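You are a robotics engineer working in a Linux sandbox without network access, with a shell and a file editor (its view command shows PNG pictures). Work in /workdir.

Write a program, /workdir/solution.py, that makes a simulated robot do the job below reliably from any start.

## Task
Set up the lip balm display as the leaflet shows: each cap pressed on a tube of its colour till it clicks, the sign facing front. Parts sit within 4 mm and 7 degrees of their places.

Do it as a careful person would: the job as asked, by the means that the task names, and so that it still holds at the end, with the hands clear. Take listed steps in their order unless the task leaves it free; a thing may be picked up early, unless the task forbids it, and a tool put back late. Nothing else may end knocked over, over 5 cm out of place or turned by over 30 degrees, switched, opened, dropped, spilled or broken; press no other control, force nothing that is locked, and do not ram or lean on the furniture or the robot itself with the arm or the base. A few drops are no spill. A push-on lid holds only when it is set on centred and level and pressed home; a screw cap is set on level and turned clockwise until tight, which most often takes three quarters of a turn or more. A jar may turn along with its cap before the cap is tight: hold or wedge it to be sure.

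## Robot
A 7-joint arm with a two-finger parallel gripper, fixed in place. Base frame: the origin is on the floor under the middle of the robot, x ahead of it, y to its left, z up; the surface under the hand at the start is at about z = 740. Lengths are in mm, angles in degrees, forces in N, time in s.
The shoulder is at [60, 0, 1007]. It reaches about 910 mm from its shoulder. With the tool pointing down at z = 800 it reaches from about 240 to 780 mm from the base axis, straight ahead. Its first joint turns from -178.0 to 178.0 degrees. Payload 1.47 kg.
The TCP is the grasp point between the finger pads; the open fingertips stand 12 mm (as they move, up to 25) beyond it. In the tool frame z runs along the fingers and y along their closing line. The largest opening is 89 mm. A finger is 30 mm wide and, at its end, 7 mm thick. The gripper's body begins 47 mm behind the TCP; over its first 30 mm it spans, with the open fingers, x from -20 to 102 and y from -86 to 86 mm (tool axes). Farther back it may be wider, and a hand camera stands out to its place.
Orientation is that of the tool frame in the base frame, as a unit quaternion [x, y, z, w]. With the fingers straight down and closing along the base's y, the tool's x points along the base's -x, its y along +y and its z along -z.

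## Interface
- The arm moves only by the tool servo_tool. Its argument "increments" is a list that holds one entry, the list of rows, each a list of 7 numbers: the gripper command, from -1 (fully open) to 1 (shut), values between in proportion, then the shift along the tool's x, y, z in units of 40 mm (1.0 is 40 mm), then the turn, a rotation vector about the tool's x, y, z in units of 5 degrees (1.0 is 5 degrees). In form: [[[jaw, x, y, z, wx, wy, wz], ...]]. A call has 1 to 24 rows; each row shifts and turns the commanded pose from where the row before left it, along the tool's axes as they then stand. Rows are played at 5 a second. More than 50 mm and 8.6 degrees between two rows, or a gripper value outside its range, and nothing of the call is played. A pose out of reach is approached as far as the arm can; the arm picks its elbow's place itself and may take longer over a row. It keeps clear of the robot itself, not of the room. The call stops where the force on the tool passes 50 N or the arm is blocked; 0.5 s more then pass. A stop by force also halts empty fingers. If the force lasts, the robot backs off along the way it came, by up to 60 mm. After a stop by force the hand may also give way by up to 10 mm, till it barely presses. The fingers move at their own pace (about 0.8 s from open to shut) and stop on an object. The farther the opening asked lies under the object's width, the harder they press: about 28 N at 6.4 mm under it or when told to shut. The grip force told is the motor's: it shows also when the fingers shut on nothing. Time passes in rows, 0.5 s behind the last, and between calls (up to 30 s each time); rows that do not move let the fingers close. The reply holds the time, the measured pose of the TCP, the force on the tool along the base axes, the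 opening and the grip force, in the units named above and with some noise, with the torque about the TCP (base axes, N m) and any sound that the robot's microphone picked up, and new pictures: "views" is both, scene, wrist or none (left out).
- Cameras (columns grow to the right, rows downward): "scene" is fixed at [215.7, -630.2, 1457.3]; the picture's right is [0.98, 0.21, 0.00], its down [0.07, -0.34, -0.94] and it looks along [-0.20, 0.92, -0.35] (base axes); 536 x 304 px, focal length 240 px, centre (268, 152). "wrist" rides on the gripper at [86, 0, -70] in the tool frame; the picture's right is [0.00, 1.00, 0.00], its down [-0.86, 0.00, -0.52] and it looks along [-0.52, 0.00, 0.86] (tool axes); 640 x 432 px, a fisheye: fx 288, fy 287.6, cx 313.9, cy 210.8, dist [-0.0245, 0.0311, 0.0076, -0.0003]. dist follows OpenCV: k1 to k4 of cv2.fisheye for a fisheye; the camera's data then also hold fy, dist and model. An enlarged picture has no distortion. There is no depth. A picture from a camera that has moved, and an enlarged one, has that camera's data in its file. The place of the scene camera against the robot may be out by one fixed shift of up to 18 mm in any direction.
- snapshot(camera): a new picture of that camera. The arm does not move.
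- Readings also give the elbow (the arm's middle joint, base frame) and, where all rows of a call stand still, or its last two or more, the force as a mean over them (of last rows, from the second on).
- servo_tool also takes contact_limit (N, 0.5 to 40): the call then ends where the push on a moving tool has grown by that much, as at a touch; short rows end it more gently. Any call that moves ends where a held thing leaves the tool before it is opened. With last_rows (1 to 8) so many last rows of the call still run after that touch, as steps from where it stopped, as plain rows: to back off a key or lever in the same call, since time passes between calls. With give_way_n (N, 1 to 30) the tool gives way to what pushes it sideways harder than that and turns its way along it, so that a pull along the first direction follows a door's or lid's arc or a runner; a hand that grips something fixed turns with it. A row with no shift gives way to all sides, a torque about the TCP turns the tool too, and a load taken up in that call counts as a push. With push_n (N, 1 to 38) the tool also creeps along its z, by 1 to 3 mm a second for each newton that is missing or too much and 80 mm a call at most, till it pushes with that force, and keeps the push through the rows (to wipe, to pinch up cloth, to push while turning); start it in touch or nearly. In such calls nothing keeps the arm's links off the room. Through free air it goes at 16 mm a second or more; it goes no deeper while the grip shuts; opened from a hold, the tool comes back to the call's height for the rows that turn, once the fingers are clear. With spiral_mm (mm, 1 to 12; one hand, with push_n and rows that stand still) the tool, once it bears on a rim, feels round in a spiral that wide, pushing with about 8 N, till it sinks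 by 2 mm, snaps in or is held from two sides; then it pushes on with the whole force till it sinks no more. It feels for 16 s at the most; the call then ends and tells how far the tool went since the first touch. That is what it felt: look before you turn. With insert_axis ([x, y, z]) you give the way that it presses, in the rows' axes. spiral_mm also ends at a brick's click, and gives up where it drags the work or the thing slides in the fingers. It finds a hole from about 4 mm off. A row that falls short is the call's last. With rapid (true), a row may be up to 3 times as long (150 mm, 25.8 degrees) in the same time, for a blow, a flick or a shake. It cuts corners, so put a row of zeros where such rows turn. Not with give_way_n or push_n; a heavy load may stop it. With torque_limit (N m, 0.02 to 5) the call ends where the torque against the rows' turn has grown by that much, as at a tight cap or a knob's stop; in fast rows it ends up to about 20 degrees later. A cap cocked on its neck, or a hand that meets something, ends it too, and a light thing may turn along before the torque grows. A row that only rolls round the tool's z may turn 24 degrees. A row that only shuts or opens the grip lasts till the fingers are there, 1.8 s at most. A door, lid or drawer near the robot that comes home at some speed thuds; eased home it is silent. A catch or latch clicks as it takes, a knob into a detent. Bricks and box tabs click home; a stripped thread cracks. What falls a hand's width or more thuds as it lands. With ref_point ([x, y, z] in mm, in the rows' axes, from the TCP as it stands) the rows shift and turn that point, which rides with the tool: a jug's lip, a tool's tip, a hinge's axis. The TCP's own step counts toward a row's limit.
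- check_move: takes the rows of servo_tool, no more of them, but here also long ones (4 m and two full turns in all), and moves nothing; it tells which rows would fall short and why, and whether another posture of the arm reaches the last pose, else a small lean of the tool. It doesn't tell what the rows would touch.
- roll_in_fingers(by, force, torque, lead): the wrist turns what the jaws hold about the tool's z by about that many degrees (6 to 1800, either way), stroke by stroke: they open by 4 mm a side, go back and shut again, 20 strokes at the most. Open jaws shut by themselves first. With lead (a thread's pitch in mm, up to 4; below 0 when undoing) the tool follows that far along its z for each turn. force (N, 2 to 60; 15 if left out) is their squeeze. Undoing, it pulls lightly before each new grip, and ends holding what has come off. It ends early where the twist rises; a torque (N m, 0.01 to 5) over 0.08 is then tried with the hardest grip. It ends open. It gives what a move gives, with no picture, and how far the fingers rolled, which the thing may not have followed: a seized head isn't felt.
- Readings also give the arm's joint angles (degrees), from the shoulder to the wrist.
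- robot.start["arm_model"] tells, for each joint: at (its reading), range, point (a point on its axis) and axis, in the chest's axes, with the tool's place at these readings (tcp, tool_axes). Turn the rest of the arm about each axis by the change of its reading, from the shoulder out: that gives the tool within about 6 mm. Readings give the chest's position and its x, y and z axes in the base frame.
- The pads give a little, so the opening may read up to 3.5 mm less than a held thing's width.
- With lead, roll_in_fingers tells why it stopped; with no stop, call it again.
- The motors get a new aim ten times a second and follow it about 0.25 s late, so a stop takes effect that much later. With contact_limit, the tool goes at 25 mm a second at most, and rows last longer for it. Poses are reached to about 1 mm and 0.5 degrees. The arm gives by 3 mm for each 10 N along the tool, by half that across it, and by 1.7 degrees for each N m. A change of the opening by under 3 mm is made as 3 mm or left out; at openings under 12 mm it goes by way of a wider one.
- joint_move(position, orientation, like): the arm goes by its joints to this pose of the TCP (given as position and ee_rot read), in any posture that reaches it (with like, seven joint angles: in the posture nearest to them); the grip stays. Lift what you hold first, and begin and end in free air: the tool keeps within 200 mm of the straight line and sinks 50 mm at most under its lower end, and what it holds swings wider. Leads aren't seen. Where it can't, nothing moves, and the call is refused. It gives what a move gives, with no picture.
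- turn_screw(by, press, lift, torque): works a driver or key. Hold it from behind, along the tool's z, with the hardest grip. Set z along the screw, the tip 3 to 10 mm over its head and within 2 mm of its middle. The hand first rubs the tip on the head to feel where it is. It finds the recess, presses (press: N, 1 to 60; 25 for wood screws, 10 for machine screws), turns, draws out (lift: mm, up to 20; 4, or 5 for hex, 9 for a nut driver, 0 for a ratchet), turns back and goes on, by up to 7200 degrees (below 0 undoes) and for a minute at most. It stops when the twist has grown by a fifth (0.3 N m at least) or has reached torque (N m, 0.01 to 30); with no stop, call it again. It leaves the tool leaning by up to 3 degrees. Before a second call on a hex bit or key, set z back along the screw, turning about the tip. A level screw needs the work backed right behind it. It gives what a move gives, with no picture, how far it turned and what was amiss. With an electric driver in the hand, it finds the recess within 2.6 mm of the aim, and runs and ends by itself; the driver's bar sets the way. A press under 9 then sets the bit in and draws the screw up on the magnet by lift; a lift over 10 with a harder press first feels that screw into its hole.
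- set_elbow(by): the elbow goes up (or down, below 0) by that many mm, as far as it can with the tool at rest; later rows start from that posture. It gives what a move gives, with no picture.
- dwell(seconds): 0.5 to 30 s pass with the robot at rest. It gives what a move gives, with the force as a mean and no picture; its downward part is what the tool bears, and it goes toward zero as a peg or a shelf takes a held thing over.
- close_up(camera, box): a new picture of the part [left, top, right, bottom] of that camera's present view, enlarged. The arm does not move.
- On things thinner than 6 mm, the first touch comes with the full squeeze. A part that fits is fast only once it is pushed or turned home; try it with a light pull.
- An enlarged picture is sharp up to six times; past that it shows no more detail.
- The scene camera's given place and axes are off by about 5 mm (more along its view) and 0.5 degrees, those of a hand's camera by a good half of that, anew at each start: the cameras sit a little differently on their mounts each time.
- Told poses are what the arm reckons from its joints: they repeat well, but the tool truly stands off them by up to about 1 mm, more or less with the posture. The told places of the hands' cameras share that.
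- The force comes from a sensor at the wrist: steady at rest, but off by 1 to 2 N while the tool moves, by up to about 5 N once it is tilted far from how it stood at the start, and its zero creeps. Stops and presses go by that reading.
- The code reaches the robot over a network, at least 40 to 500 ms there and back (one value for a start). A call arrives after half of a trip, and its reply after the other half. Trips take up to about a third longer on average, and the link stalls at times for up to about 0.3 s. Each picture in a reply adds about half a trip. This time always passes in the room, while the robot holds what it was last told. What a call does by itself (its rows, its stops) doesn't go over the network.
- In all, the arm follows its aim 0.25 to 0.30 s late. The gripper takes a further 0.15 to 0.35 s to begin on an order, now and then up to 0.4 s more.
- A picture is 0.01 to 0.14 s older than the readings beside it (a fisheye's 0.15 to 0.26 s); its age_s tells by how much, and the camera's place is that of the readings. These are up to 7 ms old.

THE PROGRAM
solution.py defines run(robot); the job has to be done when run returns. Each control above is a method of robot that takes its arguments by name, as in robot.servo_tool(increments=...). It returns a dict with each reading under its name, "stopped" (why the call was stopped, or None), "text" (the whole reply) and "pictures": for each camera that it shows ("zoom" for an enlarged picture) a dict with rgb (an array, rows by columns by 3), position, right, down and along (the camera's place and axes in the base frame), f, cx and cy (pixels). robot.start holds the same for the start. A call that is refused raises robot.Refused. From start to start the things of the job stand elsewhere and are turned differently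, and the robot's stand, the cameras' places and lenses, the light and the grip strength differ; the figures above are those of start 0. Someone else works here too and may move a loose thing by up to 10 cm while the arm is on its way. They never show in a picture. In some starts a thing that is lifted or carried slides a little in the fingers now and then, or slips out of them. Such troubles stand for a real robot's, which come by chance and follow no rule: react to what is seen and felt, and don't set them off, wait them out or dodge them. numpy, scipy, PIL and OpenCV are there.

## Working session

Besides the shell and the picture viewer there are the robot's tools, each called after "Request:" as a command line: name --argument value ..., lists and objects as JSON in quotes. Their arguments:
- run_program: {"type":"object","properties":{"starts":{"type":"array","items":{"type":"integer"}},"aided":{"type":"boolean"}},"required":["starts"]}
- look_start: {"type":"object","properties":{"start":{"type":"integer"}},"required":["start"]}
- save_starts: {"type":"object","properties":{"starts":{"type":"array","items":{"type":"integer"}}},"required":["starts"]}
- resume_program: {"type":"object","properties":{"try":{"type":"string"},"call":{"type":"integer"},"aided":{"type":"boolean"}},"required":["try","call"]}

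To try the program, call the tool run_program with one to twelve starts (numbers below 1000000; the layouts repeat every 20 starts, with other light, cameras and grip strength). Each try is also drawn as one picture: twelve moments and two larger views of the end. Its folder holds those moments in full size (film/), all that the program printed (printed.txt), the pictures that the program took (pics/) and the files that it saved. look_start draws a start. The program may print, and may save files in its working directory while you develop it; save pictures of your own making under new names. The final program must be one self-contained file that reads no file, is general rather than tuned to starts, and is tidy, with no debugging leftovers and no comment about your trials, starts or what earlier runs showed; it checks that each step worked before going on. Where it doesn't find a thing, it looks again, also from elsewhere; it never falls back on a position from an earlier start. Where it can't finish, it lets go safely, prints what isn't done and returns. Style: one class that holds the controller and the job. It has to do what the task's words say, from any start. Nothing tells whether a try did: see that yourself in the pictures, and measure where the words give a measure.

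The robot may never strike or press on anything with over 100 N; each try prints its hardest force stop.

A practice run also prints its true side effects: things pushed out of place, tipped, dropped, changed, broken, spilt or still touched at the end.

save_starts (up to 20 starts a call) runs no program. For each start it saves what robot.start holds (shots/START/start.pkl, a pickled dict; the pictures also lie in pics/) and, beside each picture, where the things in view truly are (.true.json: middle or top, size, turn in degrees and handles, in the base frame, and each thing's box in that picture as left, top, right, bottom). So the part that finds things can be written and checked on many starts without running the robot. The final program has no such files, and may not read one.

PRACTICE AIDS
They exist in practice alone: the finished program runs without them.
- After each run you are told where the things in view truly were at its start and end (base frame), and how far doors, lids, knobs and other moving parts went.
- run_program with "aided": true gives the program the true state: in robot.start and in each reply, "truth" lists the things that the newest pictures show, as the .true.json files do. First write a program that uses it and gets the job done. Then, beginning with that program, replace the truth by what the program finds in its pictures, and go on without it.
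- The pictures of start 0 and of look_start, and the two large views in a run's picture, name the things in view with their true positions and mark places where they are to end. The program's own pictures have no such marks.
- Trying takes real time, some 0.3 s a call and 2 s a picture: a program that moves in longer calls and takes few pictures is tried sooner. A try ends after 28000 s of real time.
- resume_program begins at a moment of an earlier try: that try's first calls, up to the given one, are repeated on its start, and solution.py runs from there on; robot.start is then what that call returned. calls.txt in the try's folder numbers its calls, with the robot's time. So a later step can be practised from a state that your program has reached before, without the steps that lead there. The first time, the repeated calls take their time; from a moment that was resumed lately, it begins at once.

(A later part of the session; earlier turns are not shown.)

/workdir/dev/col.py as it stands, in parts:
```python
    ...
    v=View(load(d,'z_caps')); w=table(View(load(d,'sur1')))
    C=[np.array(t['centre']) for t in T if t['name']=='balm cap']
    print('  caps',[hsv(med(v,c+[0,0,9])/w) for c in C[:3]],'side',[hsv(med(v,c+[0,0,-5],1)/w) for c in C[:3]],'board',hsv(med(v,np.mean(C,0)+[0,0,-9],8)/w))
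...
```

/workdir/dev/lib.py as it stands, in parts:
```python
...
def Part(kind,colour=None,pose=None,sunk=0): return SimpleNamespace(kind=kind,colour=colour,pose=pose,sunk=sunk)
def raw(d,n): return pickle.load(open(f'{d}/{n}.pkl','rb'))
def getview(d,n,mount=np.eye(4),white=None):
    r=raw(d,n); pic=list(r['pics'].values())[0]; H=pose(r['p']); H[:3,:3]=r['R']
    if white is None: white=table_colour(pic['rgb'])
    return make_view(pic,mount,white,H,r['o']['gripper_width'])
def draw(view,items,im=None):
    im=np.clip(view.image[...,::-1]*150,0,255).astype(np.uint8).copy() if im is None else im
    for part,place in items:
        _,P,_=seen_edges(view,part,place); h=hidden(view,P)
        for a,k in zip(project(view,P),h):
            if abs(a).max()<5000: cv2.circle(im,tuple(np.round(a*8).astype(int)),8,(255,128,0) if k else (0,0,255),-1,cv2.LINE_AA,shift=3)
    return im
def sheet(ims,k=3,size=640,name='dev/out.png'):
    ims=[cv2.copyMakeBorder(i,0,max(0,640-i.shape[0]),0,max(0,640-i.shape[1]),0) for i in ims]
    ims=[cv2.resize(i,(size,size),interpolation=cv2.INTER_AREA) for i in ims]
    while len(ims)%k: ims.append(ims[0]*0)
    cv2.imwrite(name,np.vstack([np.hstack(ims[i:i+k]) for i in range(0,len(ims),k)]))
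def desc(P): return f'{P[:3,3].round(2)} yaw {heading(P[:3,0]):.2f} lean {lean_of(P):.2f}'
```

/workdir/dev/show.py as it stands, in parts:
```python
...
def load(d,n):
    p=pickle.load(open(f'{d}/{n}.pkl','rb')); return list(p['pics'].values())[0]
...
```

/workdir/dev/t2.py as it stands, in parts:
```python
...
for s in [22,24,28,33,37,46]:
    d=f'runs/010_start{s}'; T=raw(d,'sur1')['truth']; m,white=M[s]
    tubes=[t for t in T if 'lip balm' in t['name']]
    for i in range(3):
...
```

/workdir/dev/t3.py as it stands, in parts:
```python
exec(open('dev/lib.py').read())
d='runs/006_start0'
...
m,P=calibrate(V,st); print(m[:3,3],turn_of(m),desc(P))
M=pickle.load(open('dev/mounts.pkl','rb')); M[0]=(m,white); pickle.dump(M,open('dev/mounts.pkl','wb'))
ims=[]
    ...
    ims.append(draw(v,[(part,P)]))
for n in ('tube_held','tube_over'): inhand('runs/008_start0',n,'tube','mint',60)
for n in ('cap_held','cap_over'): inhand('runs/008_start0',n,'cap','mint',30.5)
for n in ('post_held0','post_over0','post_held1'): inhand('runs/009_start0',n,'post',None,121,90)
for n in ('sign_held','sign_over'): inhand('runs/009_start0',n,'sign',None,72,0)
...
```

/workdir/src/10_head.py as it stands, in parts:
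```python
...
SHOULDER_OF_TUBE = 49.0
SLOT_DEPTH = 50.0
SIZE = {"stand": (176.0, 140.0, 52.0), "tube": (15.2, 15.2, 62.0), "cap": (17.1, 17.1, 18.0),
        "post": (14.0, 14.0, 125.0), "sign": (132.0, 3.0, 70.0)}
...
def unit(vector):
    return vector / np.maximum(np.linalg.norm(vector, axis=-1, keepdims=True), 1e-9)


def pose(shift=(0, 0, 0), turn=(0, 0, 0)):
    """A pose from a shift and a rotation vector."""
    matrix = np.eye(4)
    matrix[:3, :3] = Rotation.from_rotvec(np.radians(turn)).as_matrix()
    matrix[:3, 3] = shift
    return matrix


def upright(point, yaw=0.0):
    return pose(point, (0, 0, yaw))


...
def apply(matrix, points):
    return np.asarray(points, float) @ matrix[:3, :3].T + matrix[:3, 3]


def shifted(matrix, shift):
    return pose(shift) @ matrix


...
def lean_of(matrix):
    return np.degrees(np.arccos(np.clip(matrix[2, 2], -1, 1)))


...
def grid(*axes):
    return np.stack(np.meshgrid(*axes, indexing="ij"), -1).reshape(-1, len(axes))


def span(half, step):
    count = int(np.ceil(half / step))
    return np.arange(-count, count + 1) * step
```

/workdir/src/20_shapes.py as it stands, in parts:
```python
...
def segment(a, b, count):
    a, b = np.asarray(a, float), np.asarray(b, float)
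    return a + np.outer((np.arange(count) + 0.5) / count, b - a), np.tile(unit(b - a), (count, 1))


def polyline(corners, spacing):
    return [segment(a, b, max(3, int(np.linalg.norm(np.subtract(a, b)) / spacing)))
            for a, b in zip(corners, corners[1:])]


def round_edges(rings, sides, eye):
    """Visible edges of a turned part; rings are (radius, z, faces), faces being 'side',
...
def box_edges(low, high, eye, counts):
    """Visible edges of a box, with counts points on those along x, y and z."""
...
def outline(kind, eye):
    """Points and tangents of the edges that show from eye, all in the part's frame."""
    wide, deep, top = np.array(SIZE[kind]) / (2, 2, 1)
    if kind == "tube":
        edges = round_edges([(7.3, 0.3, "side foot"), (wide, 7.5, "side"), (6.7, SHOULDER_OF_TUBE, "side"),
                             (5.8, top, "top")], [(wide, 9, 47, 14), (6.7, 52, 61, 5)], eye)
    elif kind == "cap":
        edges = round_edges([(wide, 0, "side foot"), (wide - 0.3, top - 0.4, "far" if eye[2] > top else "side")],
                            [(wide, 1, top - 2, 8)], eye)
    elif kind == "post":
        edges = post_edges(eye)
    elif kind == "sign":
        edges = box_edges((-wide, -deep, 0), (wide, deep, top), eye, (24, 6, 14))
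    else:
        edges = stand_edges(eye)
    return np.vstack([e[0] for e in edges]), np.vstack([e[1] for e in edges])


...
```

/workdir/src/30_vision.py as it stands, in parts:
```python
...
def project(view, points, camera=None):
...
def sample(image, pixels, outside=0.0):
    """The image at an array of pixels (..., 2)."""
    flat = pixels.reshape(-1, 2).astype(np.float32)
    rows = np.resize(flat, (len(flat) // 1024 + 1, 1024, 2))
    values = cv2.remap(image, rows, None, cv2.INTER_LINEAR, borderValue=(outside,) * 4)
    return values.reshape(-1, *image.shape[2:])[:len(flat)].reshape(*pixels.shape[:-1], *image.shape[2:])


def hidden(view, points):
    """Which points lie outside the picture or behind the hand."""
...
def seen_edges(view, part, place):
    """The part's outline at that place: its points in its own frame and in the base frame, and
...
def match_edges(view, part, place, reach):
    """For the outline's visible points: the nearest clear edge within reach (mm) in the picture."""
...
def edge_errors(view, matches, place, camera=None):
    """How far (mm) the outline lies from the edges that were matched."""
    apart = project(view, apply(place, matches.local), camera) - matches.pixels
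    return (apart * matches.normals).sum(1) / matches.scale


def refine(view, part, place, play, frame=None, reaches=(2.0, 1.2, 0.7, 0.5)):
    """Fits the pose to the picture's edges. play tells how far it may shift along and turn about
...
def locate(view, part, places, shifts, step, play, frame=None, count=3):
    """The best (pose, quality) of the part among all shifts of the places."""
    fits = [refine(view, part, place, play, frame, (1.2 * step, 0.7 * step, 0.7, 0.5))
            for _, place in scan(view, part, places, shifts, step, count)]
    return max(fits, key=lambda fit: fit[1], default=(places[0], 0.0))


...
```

View /workdir/dev/out.png

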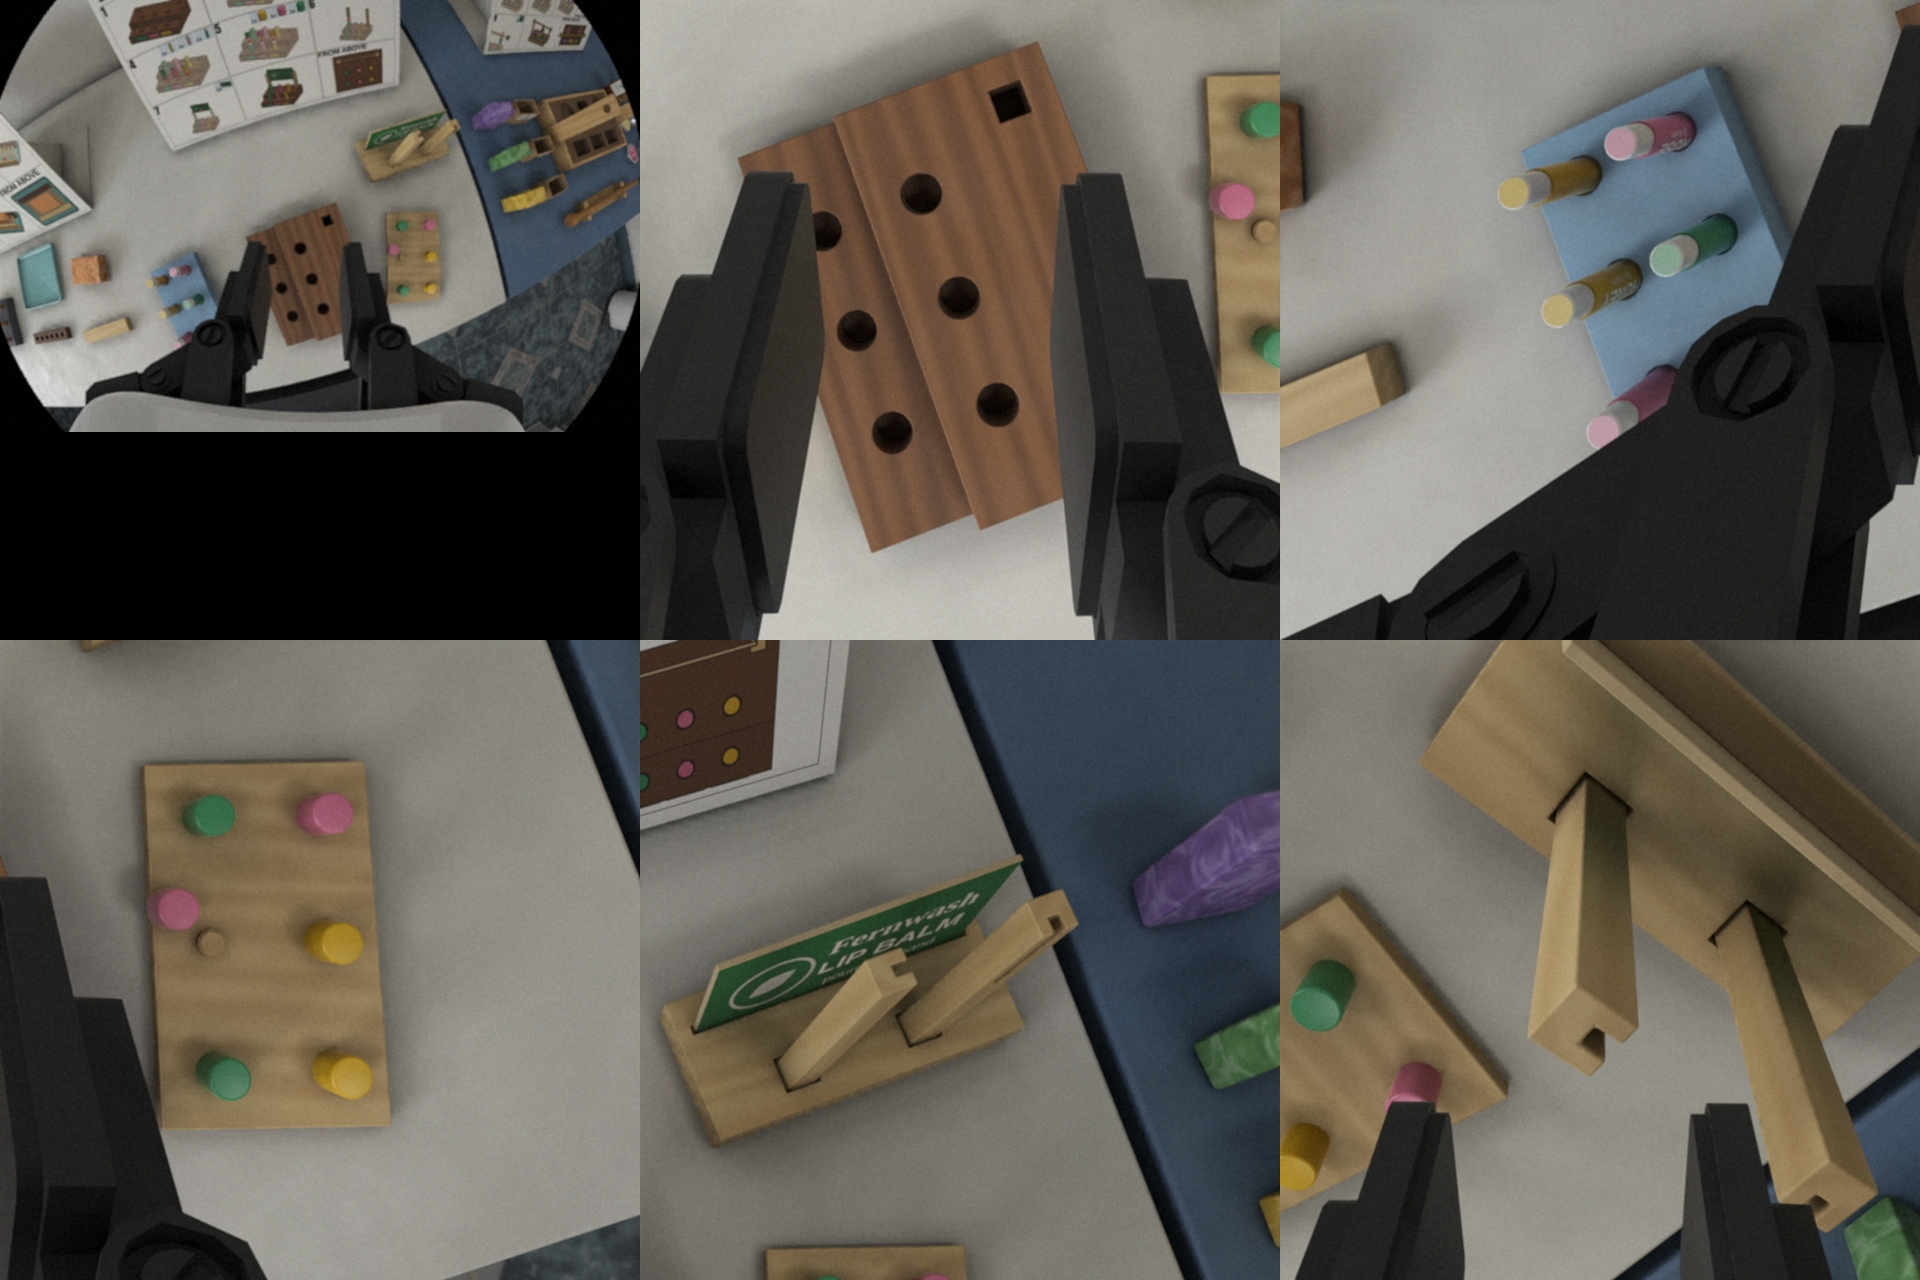

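```bash
cd /workdir && python - <<'EOF'
exec(open('dev/lib.py').read())
# dimension checks: residual per edge group, with heights fixed by the known rests
M=pickle.load(open('dev/mounts.pkl','rb'))
from collections import defaultdict
acc=defaultdict(list)
for s in [22,24,28,33,37,46]:
    d=f'runs/010_start{s}'; T=raw(d,'sur1')['truth']; m,white=M[s]
    for kind,key,z,sunk in(('tube','lip balm',745,20),('cap','balm cap',748,0)):
      for i in range(3):
        n=f'h_{kind}{i}'; r=raw(d,n); v=getview(d,n,m,white)
        t=min([t for t in T if key in t['name']],key=lambda t:np.hypot(*(np.array(t['centre'][:2])-r['p'][:2])))
        if t['tilt']>10: continue
        best=max([(locate(v,Part(kind,c,sunk=sunk),[upright((*t['centre'][:2],z))],grid(span(6,1.5),span(6,1.5),[0]),1.5,(3,3,.01,.01,.01,.01)),c) for c in COLUMNS],key=lambda a:a[0][1])
        (P,q),c=best; part=Part(kind,c,sunk=sunk)
        Pf,qf=refine(v,part,P,(10,10,10,.01,.01,.01))
        mt=match_edges(v,part,P,0.6); e=edge_errors(v,mt,P)
        out=unit(np.c_[mt.local[:,:2],np.zeros(len(e))]); sg=np.sign(((project(v,apply(P,mt.local+0.1*out))-project(v,apply(P,mt.local)))*mt.normals).sum(1))
        for l,ee,g in zip(mt.local,e,sg):
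            rr=round(np.hypot(*l[:2]),2); zz=round(l[2],1)
            k=(kind,rr,zz if zz in(0,17.6,49,62) else 'side'); acc[k].append(-ee*g)
        print(s,n,c,round(q,2),(P[:2,3]-t['centre'][:2]).round(1),'free dz',round(Pf[2,3]-z,2),round(qf,2))
for k,v in acc.items(): print(k,len(v),np.median(v).round(3),np.std(v).round(3))
EOF
```

```text
22 h_tube0 mint 1.0 [ 1.  -0.8] free dz 2.38 1.0
22 h_tube1 rose 0.94 [0.9 0.1] free dz 1.77 0.99
22 h_tube2 honey 0.85 [-0.4 -1.3] free dz 3.31 0.98
22 h_cap1 rose 0.58 [0.4 0.5] free dz -8.13 1.0
22 h_cap2 honey 0.5 [ 0.6 -1.9] free dz -7.74 0.98
24 h_tube0 mint 0.88 [-0.8  0.4] free dz 2.93 1.0
24 h_tube1 rose 0.78 [ 0.4 -0.4] free dz 3.24 0.98
24 h_tube2 honey 0.8 [1.8 0.2] free dz 5.83 0.99
24 h_cap0 mint 0.48 [-1.5 -0.8] free dz -6.33 0.87
24 h_cap1 rose 0.54 [ 0.  -1.3] free dz -5.09 1.0
24 h_cap2 honey 0.54 [ 1.4 -0.7] free dz -5.64 0.98
28 h_tube0 mint 0.93 [-1.1 -0. ] free dz 2.43 0.99
28 h_tube1 rose 0.84 [-0.9 -0.3] free dz 2.83 0.99
28 h_tube2 honey 0.84 [-0.7  0.5] free dz 3.18 0.98
28 h_cap0 mint 0.71 [0.4 0.2] free dz -6.18 0.83
28 h_cap1 rose 0.77 [ 0.  -0.4] free dz -6.35 1.0
28 h_cap2 honey 0.73 [ 0.4 -0.1] free dz -5.96 0.96
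33 h_tube0 mint 0.93 [ 0.4 -0.1] free dz 2.54 1.0
33 h_tube1 rose 0.79 [ 0.4 -1.3] free dz 3.8 0.96
33 h_tube2 honey 0.81 [ 1.8 -0.6] free dz 4.51 1.0
33 h_cap0 mint 0.55 [ 1.7 -1.7] free dz -6.33 0.85
33 h_cap1 rose 0.52 [ 0.5 -0.8] free dz -6.54 0.98
33 h_cap2 honey 0.52 [ 1.  -1.6] free dz -6.42 0.94
37 h_tube0 mint 0.86 [-1.6  1.6] free dz 4.2 0.99
37 h_tube1 rose 0.81 [-1.1  0.2] free dz 3.57 1.0
37 h_tube2 honey 0.8 [0.2 1.8] free dz 4.26 0.95
37 h_cap0 mint 0.63 [ 0.5 -0.1] free dz -6.91 0.88
37 h_cap1 rose 0.52 [ 0.4 -1.4] free dz -5.38 1.0
37 h_cap2 honey 0.65 [-0.3  1.3] free dz -6.36 1.0
46 h_tube0 mint 0.8 [1.3 0.6] free dz 3.09 0.96
46 h_tube1 rose 0.81 [0.  0.6] free dz 3.27 0.99
46 h_tube2 honey 0.81 [0.4 1. ] free dz 4.23 0.94
46 h_cap0 mint 0.48 [-0.2  0.3] free dz -6.71 0.87
46 h_cap1 rose 0.67 [1.8 1.1] free dz -7.1 0.92
46 h_cap2 honey 0.63 [1.6 0.1] free dz -6.46 0.98
('tube', np.float64(6.7), np.float64(49.0)) 308 0.082 0.051
('tube', np.float64(5.8), np.float64(62.0)) 625 0.204 0.217
('tube', np.float64(7.6), 'side') 360 0.086 0.124
('tube', np.float64(6.7), 'side') 180 0.053 0.08
('cap', np.float64(8.55), np.float64(0.0)) 269 -0.045 0.262
('cap', np.float64(8.25), np.float64(17.6)) 268 -0.163 0.324
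('cap', np.float64(8.55), 'side') 225 -0.135 0.245
```

```bash
cd /workdir && cat > dev/dims.py <<'EOF'
exec(open('dev/lib.py').read())
M=pickle.load(open('dev/mounts.pkl','rb'))
base_outline=outline
D={'cap':np.array([8.45,8.4,8.0,17.6]),'tube':np.array([7.65,6.75,6.75,49,6.0,62.])}
def outline(kind,eye):
    if kind=='cap':
        a=D[kind]; e=round_edges([(a[1],0,'side foot'),(a[2],a[3],'far')],[(a[0],1,16,8)],eye)
    elif kind=='tube':
        a=D[kind]; e=round_edges([(a[2],a[3],'side'),(a[4],a[5],'top')],[(a[0],9,47,14),(a[1],52,61,5)],eye)
    else: return base_outline(kind,eye)
    return np.vstack([x[0] for x in e]),np.vstack([x[1] for x in e])
for kind,key,z,sunk in(('tube','lip balm',745,20),('cap','balm cap',748,0)):
    items=[]
    for s in [22,24,28,33,37,46]:
        d=f'runs/010_start{s}'; T=raw(d,'sur1')['truth']; m,white=M[s]
        for i in range(3):
            n=f'h_{kind}{i}'; r=raw(d,n); v=getview(d,n,m,white)
            for t in T:
                if key not in t['name'] or t['tilt']>10 or hidden(v,np.array([t['centre']])+[[0,0,0],[0,0,12 if kind=='cap' else 31]]).any(): continue
                (P,q),c=max([(locate(v,Part(kind,c,sunk=sunk),[upright((*t['centre'][:2],z))],grid(span(4,1.5),span(4,1.5),[0]),1.5,(3,3,.01,.01,.01,.01)),c) for c in COLUMNS],key=lambda a:a[0][1])
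                if q>0.5: items.append([v,Part(kind,c,sunk=sunk),P,np.array(t['centre'][:2])])
    for it in range(6):
        A=[];B=[];qs=[]
        for item in items:
            v,part,P,_=item; P,q=refine(v,part,P,(3,3,.01,.01,.01,.01),reaches=(0.7,0.5)); item[2]=P; qs.append(q)
            l0,p0,n0=seen_edges(v,part,P); mt=match_edges(v,part,P,0.6); e=edge_errors(v,mt,P)
            idx=[int(np.argmin(np.abs(l0-l).sum(1))) for l in mt.local]
            J=[]
            for k in range(len(D[kind])):
                D[kind][k]+=1e-3; l1=seen_edges(v,part,P)[0]; D[kind][k]-=1e-3
                if len(l1)!=len(l0): l1=l0
                m2=SimpleNamespace(**vars(mt)); m2.local=l1[idx]; J.append((edge_errors(v,m2,P)-e)/1e-3)
            J=np.array(J).T; K=np.array([(edge_errors(v,mt,shifted(P,1e-3*np.eye(3)[k]))-e)/1e-3 for k in range(2)]).T
            w=np.sqrt(1/(1+(e/0.15)**2))[:,None]; J,K,e=J*w,K*w,e*w[:,0]
            Pn=np.eye(len(e))-K@np.linalg.pinv(K); A.append(Pn@J); B.append(Pn@e)
        A=np.vstack(A);B=np.concatenate(B); D[kind]-=np.linalg.solve(A.T@A+0.1*np.eye(A.shape[1]),A.T@B)
    print(kind,len(items),D[kind],B.std().round(3),np.round(np.percentile(qs,[5,50]),2))
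    print(' free dz',np.round([refine(v,p,P,(10,10,10,.01,.01,.01))[0][2,3]-z for v,p,P,_ in items],1))
    print(' toward camera',np.round(np.mean([(P[:2,3]-c)@unit(v.camera[:2,3]-c) for v,p,P,c in items]),2))
EOF
python dev/dims.py
```

```text
tube 60 [ 7.67  6.74  6.75 49.    6.01 62.55] 0.065 [0.92 0.99]
 free dz [-0.9 -1.3  0.2 -1.1 -1.7 -2.2 -0.7  0.3 -0.1 -0.2 -0.1 -0.5  0.7 -0.1  0.1 -0.2  0.9  3.   2.1  2.5  0.5 -0.7 -0.8 -0.8 -0.4 -0.7 -0.2  0.2 -0.7 -0.5 -0.6 -0.8 -0.7  0.8 -1.   0.6  0.5  0.9  1.7
  0.7  0.8  1.4 -1.   0.6 -0.4 -0.  -0.7  3.1  1.2 -0.2  1.7  1.5 -0.5 -0.4 -0.3  0.2  0.   1.2  1.6  0.7]
 toward camera -0.11
cap 46 [ 8.06  8.04  7.95 17.23] 0.072 [0.6 1. ]
 free dz [-1.5 -1.6 -2.3 -0.8 -1.  -0.9 -0.8  1.3  1.2  1.   0.6  1.  -4.   0.   0.5  0.1 -0.3 -3.7  0.8  0.2  0.8 -5.9 -0.3  0.2 -0.2 -0.   0.2 -0.3  0.1  0.6 -0.8 -0.4  1.2  1.   1.5  2.  -0.4  0.3 -1.7
  0.  -0.9  1.4 -1.3  0.7 -0.3 -0.2]
 toward camera -0.05
```

```bash
cd /workdir && python - <<'EOF'
import re
p='src/20_shapes.py'; s=open(p).read()
s=s.replace('''        edges = round_edges([(7.3, 0.3, "side foot"), (wide, 7.5, "side"), (6.7, SHOULDER_OF_TUBE, "side"),
                             (5.8, top, "top")], [(wide, 9, 47, 14), (6.7, 52, 61, 5)], eye)''','''        edges = round_edges([(7.4, 0.3, "side foot"), (wide, 8.5, "side"), (6.75, SHOULDER_OF_TUBE, "side"),
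                             (6.0, top, "top")], [(wide, 9, 47, 14), (6.75, 52, 61, 5)], eye)''')
s=s.replace('''(wide - 0.3, top - 0.4, "far" if''','''(wide - 0.1, top - 0.7, "far" if''')
open(p,'w').write(s)
p='src/10_head.py'; s=open(p).read()
s=s.replace('"tube": (15.2, 15.2, 62.0), "cap": (17.1, 17.1, 18.0)','"tube": (15.3, 15.3, 62.5), "cap": (16.1, 16.1, 18.0)')
open(p,'w').write(s)
EOF
cat > dev/t4.py <<'EOF'
exec(open('dev/lib.py').read())
M=pickle.load(open('dev/mounts.pkl','rb'))
ims=[]
L=[(f'runs/010_start{s}','h_post',s) for s in (22,24,28,33,37,46)]+[('runs/009_start0','post_hover0',0),('runs/009_start0','post_hover1',0)]
import os
for d,n,s in L:
    if not os.path.exists(f'{d}/{n}.pkl'): continue
    r=raw(d,n); m,white=M[s]; v=getview(d,n,m,white); part=Part('post',sunk=16)
    t0=time.time()
    P,q=locate(v,part,[upright((*r['p'][:2],744),a) for a in range(0,90,10)],grid(span(12,2),span(12,2),[0]),2,(3,3,.01,1,1,5))
    qs=[refine(v,part,P@upright((0,0,0),a),(1,1,.01,1,1,2))+(a,) for a in (0,90,180,270)]
    top=np.median(sample(v.image,project(v,apply(P,grid([-4.5,4.5],[-4.5,4.5],[125])))),0)
    df=[np.linalg.norm(sample(v.image,project(v,apply(P@upright((0,0,0),a),grid([2.5,4,5.5],[-.7,.7],[125]))))-top,axis=1).mean()/np.linalg.norm(top) for a in (0,90,180,270)]
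    P=qs[int(np.argmax(df))][0]
    print(s,n,desc(P),round(q,2),[round(x[1],2) for x in qs],np.round(df,2),'free dz',(refine(v,part,P,(10,10,10,1,1,2))[0][2,3]-744).round(1),round(time.time()-t0,1))
    im=draw(v,[(part,P)]); c=project(v,apply(P,(0,0,105))).astype(int); c=np.clip(c,160,480); ims.append(cv2.resize(im[c[1]-160:c[1]+160,c[0]-160:c[0]+160],(640,640),interpolation=cv2.INTER_CUBIC))
sheet(ims[:6],3,500)
EOF
python dev/t4.py
```

```text
22 h_post [700.67 165.38 744.  ] yaw -59.92 lean 0.99 0.54 [np.float64(0.55), np.float64(0.52), np.float64(0.63), np.float64(0.66)] [0.06 0.04 0.04 0.32] free dz -7.8 0.2
24 h_post [668.69 209.49 744.  ] yaw -54.60 lean 1.06 0.55 [np.float64(0.58), np.float64(0.5), np.float64(0.64), np.float64(0.86)] [0.07 0.02 0.03 0.31] free dz -5.7 0.2
28 h_post [619.82 202.59 744.  ] yaw -45.48 lean 1.07 0.74 [np.float64(0.71), np.float64(0.67), np.float64(0.67), np.float64(0.84)] [0.04 0.05 0.06 0.42] free dz -3.5 0.2
33 h_post [ 522.37 -265.24  744.  ] yaw 142.15 lean 0.59 0.45 [np.float64(0.47), np.float64(0.43), np.float64(0.43), np.float64(0.5)] [0.18 0.27 0.13 0.22] free dz 15.0 0.2
37 h_post [ 540.8 -280.5  744. ] yaw -97.78 lean 0.88 0.68 [np.float64(0.69), np.float64(0.53), np.float64(0.63), np.float64(0.86)] [0.04 0.04 0.05 0.42] free dz -4.5 0.2
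46 h_post [ 483.54 -271.39  744.  ] yaw -87.41 lean 1.29 0.58 [np.float64(0.57), np.float64(0.52), np.float64(0.68), np.float64(0.73)] [0.13 0.05 0.03 0.49] free dz -5.2 0.2
0 post_hover0 [542.61 263.79 744.  ] yaw -41.74 lean 0.69 0.51 [np.float64(0.56), np.float64(0.6), np.float64(0.65), np.float64(0.83)] [0.06 0.04 0.04 0.68] free dz -2.1 0.2
0 post_hover1 [588.7  225.19 744.  ] yaw -131.57 lean 0.54 0.63 [np.float64(0.63), np.float64(0.67), np.float64(0.76), np.float64(0.63)] [0.04 0.03 0.59 0.02] free dz -2.1 0.2
```

View /workdir/dev/out.png

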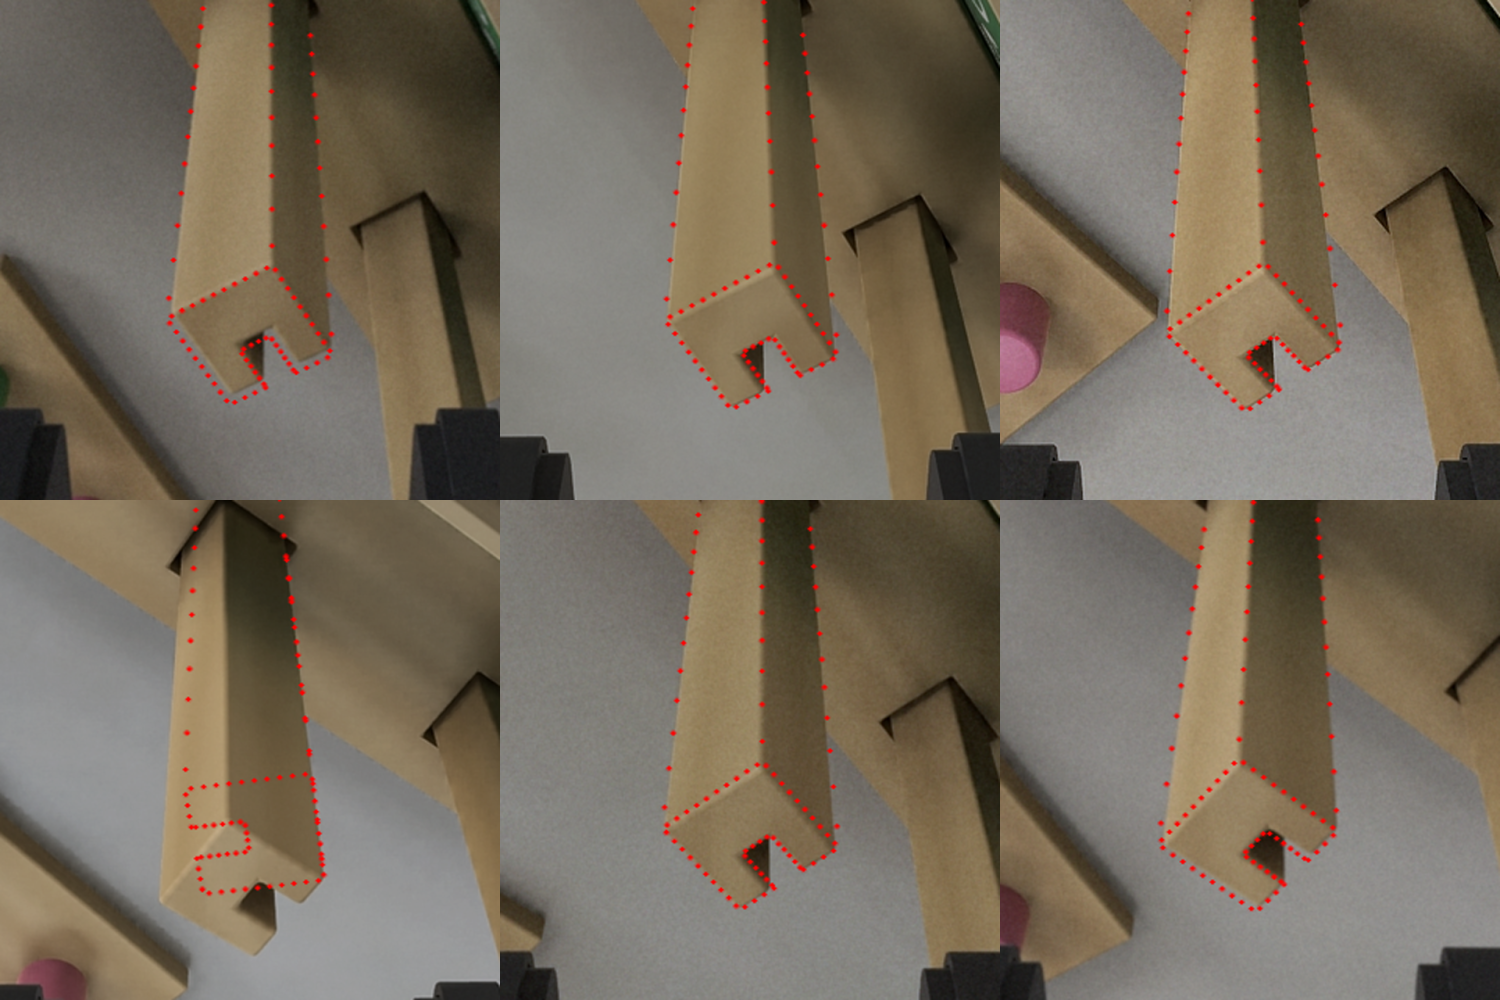

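```bash
cd /workdir && cat > dev/dims2.py <<'EOF'
exec(open('dev/lib.py').read())
import os
M=pickle.load(open('dev/mounts.pkl','rb'))
D=np.array([6.75,6.85,124.8,2.0,1.0])
def post_edges(eye):
    c,half,top,lip,back=D
    edges=[e for e in box_edges((-c,-c,0),(c,c,top-1),eye,(10,10,14)) if abs(e[1][0,2])>.5]
    edges+=polyline([(half,-lip,top),(back,-lip,top),(back,lip,top),(half,lip,top)],1.1)
    edges+=polyline([(half,lip,top),(half,half,top),(-half,half,top),(-half,-half,top),(half,-half,top),(half,-lip,top)],1.45)
    if eye[0]>7: edges+=[segment((7,y,80),(7,y,top),8) for y in (-lip,lip)]
    return edges
L=[(f'runs/010_start{s}','h_post',s) for s in (22,24,28,33,37,46)]+[('runs/009_start0','post_hover0',0),('runs/009_start0','post_hover1',0),('runs/008_start0','post_hover0',0)]
items=[]
for d,n,s in L:
    r=raw(d,n); m,white=M[s]; v=getview(d,n,m,white); part=Part('post',sunk=16); t0=time.time()
    P,q=locate(v,part,[upright((*r['p'][:2],744),a) for a in range(0,360,10)],grid(span(12,2),span(12,2),[0]),2,(3,3,.01,1,1,5),count=4)
    print(s,desc(P),round(q,2),round(time.time()-t0,1)); items.append([v,part,P])
for it in range(6):
    A=[];B=[];qs=[]
    for item in items:
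        v,part,P=item; P,q=refine(v,part,P,(3,3,.01,1,1,3),reaches=(0.7,0.5)); item[2]=P; qs.append(q)
        l0,p0,n0=seen_edges(v,part,P); mt=match_edges(v,part,P,0.6); e=edge_errors(v,mt,P)
        idx=[int(np.argmin(np.abs(l0-l).sum(1))) for l in mt.local]; J=[]
        for k in range(len(D)):
            D[k]+=1e-3; l1=seen_edges(v,part,P)[0]; D[k]-=1e-3
            if len(l1)!=len(l0): l1=l0
            m2=SimpleNamespace(**vars(mt)); m2.local=l1[idx]; J.append((edge_errors(v,m2,P)-e)/1e-3)
        J=np.array(J).T; K=np.array([(edge_errors(v,mt,P@pose(*np.split(1e-3*np.eye(6)[k],2)))-e)/1e-3 for k in (0,1,5)]).T
        w=np.sqrt(1/(1+(e/0.15)**2))[:,None]; J,K,e=J*w,K*w,e*w[:,0]
        Pn=np.eye(len(e))-K@np.linalg.pinv(K); A.append(Pn@J); B.append(Pn@e)
    A=np.vstack(A);B=np.concatenate(B); D-=np.linalg.solve(A.T@A+np.diag([.1,.1,10,.1,.1]),A.T@B)
print(D,B.std().round(3),np.round(qs,2)); print(' free dz',np.round([refine(v,p,P,(10,10,10,1,1,2))[0][2,3]-744 for v,p,P in items],1),[round(lean_of(i[2]),1) for i in items])
EOF
python dev/dims2.py
```

```text
22 [700.78 168.44 744.  ] yaw -59.39 lean 0.26 0.71 0.2
24 [668.48 212.44 744.  ] yaw -54.44 lean 0.46 0.9 0.2
28 [619.47 205.66 744.  ] yaw -45.28 lean 0.41 0.96 0.2
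33 [ 515.61 -269.63  744.  ] yaw -80.72 lean 0.37 0.9 0.2
37 [ 542.71 -278.88  744.  ] yaw -97.16 lean 0.55 0.93 0.2
46 [ 486.3  -268.89  744.  ] yaw -86.48 lean 0.34 0.77 0.2
0 [544.48 265.94 744.  ] yaw -41.94 lean 0.86 0.9 0.2
0 [590.25 223.9  744.  ] yaw -132.05 lean 1.34 0.93 0.2
0 [544.41 265.72 744.  ] yaw -43.23 lean 0.75 0.94 0.3
[  6.79   6.83 124.82   2.2    0.97] 0.082 [0.72 0.94 0.94 0.93 0.89 0.87 0.91 0.91 0.91]
 free dz [-3.8 -2.   0.1 -0.5 -0.8 -2.   1.4  1.2  0.9] [np.float64(0.2), np.float64(0.1), np.float64(0.2), np.float64(0.3), np.float64(0.8), np.float64(0.3), np.float64(1.2), np.float64(3.0), np.float64(1.5)]
```

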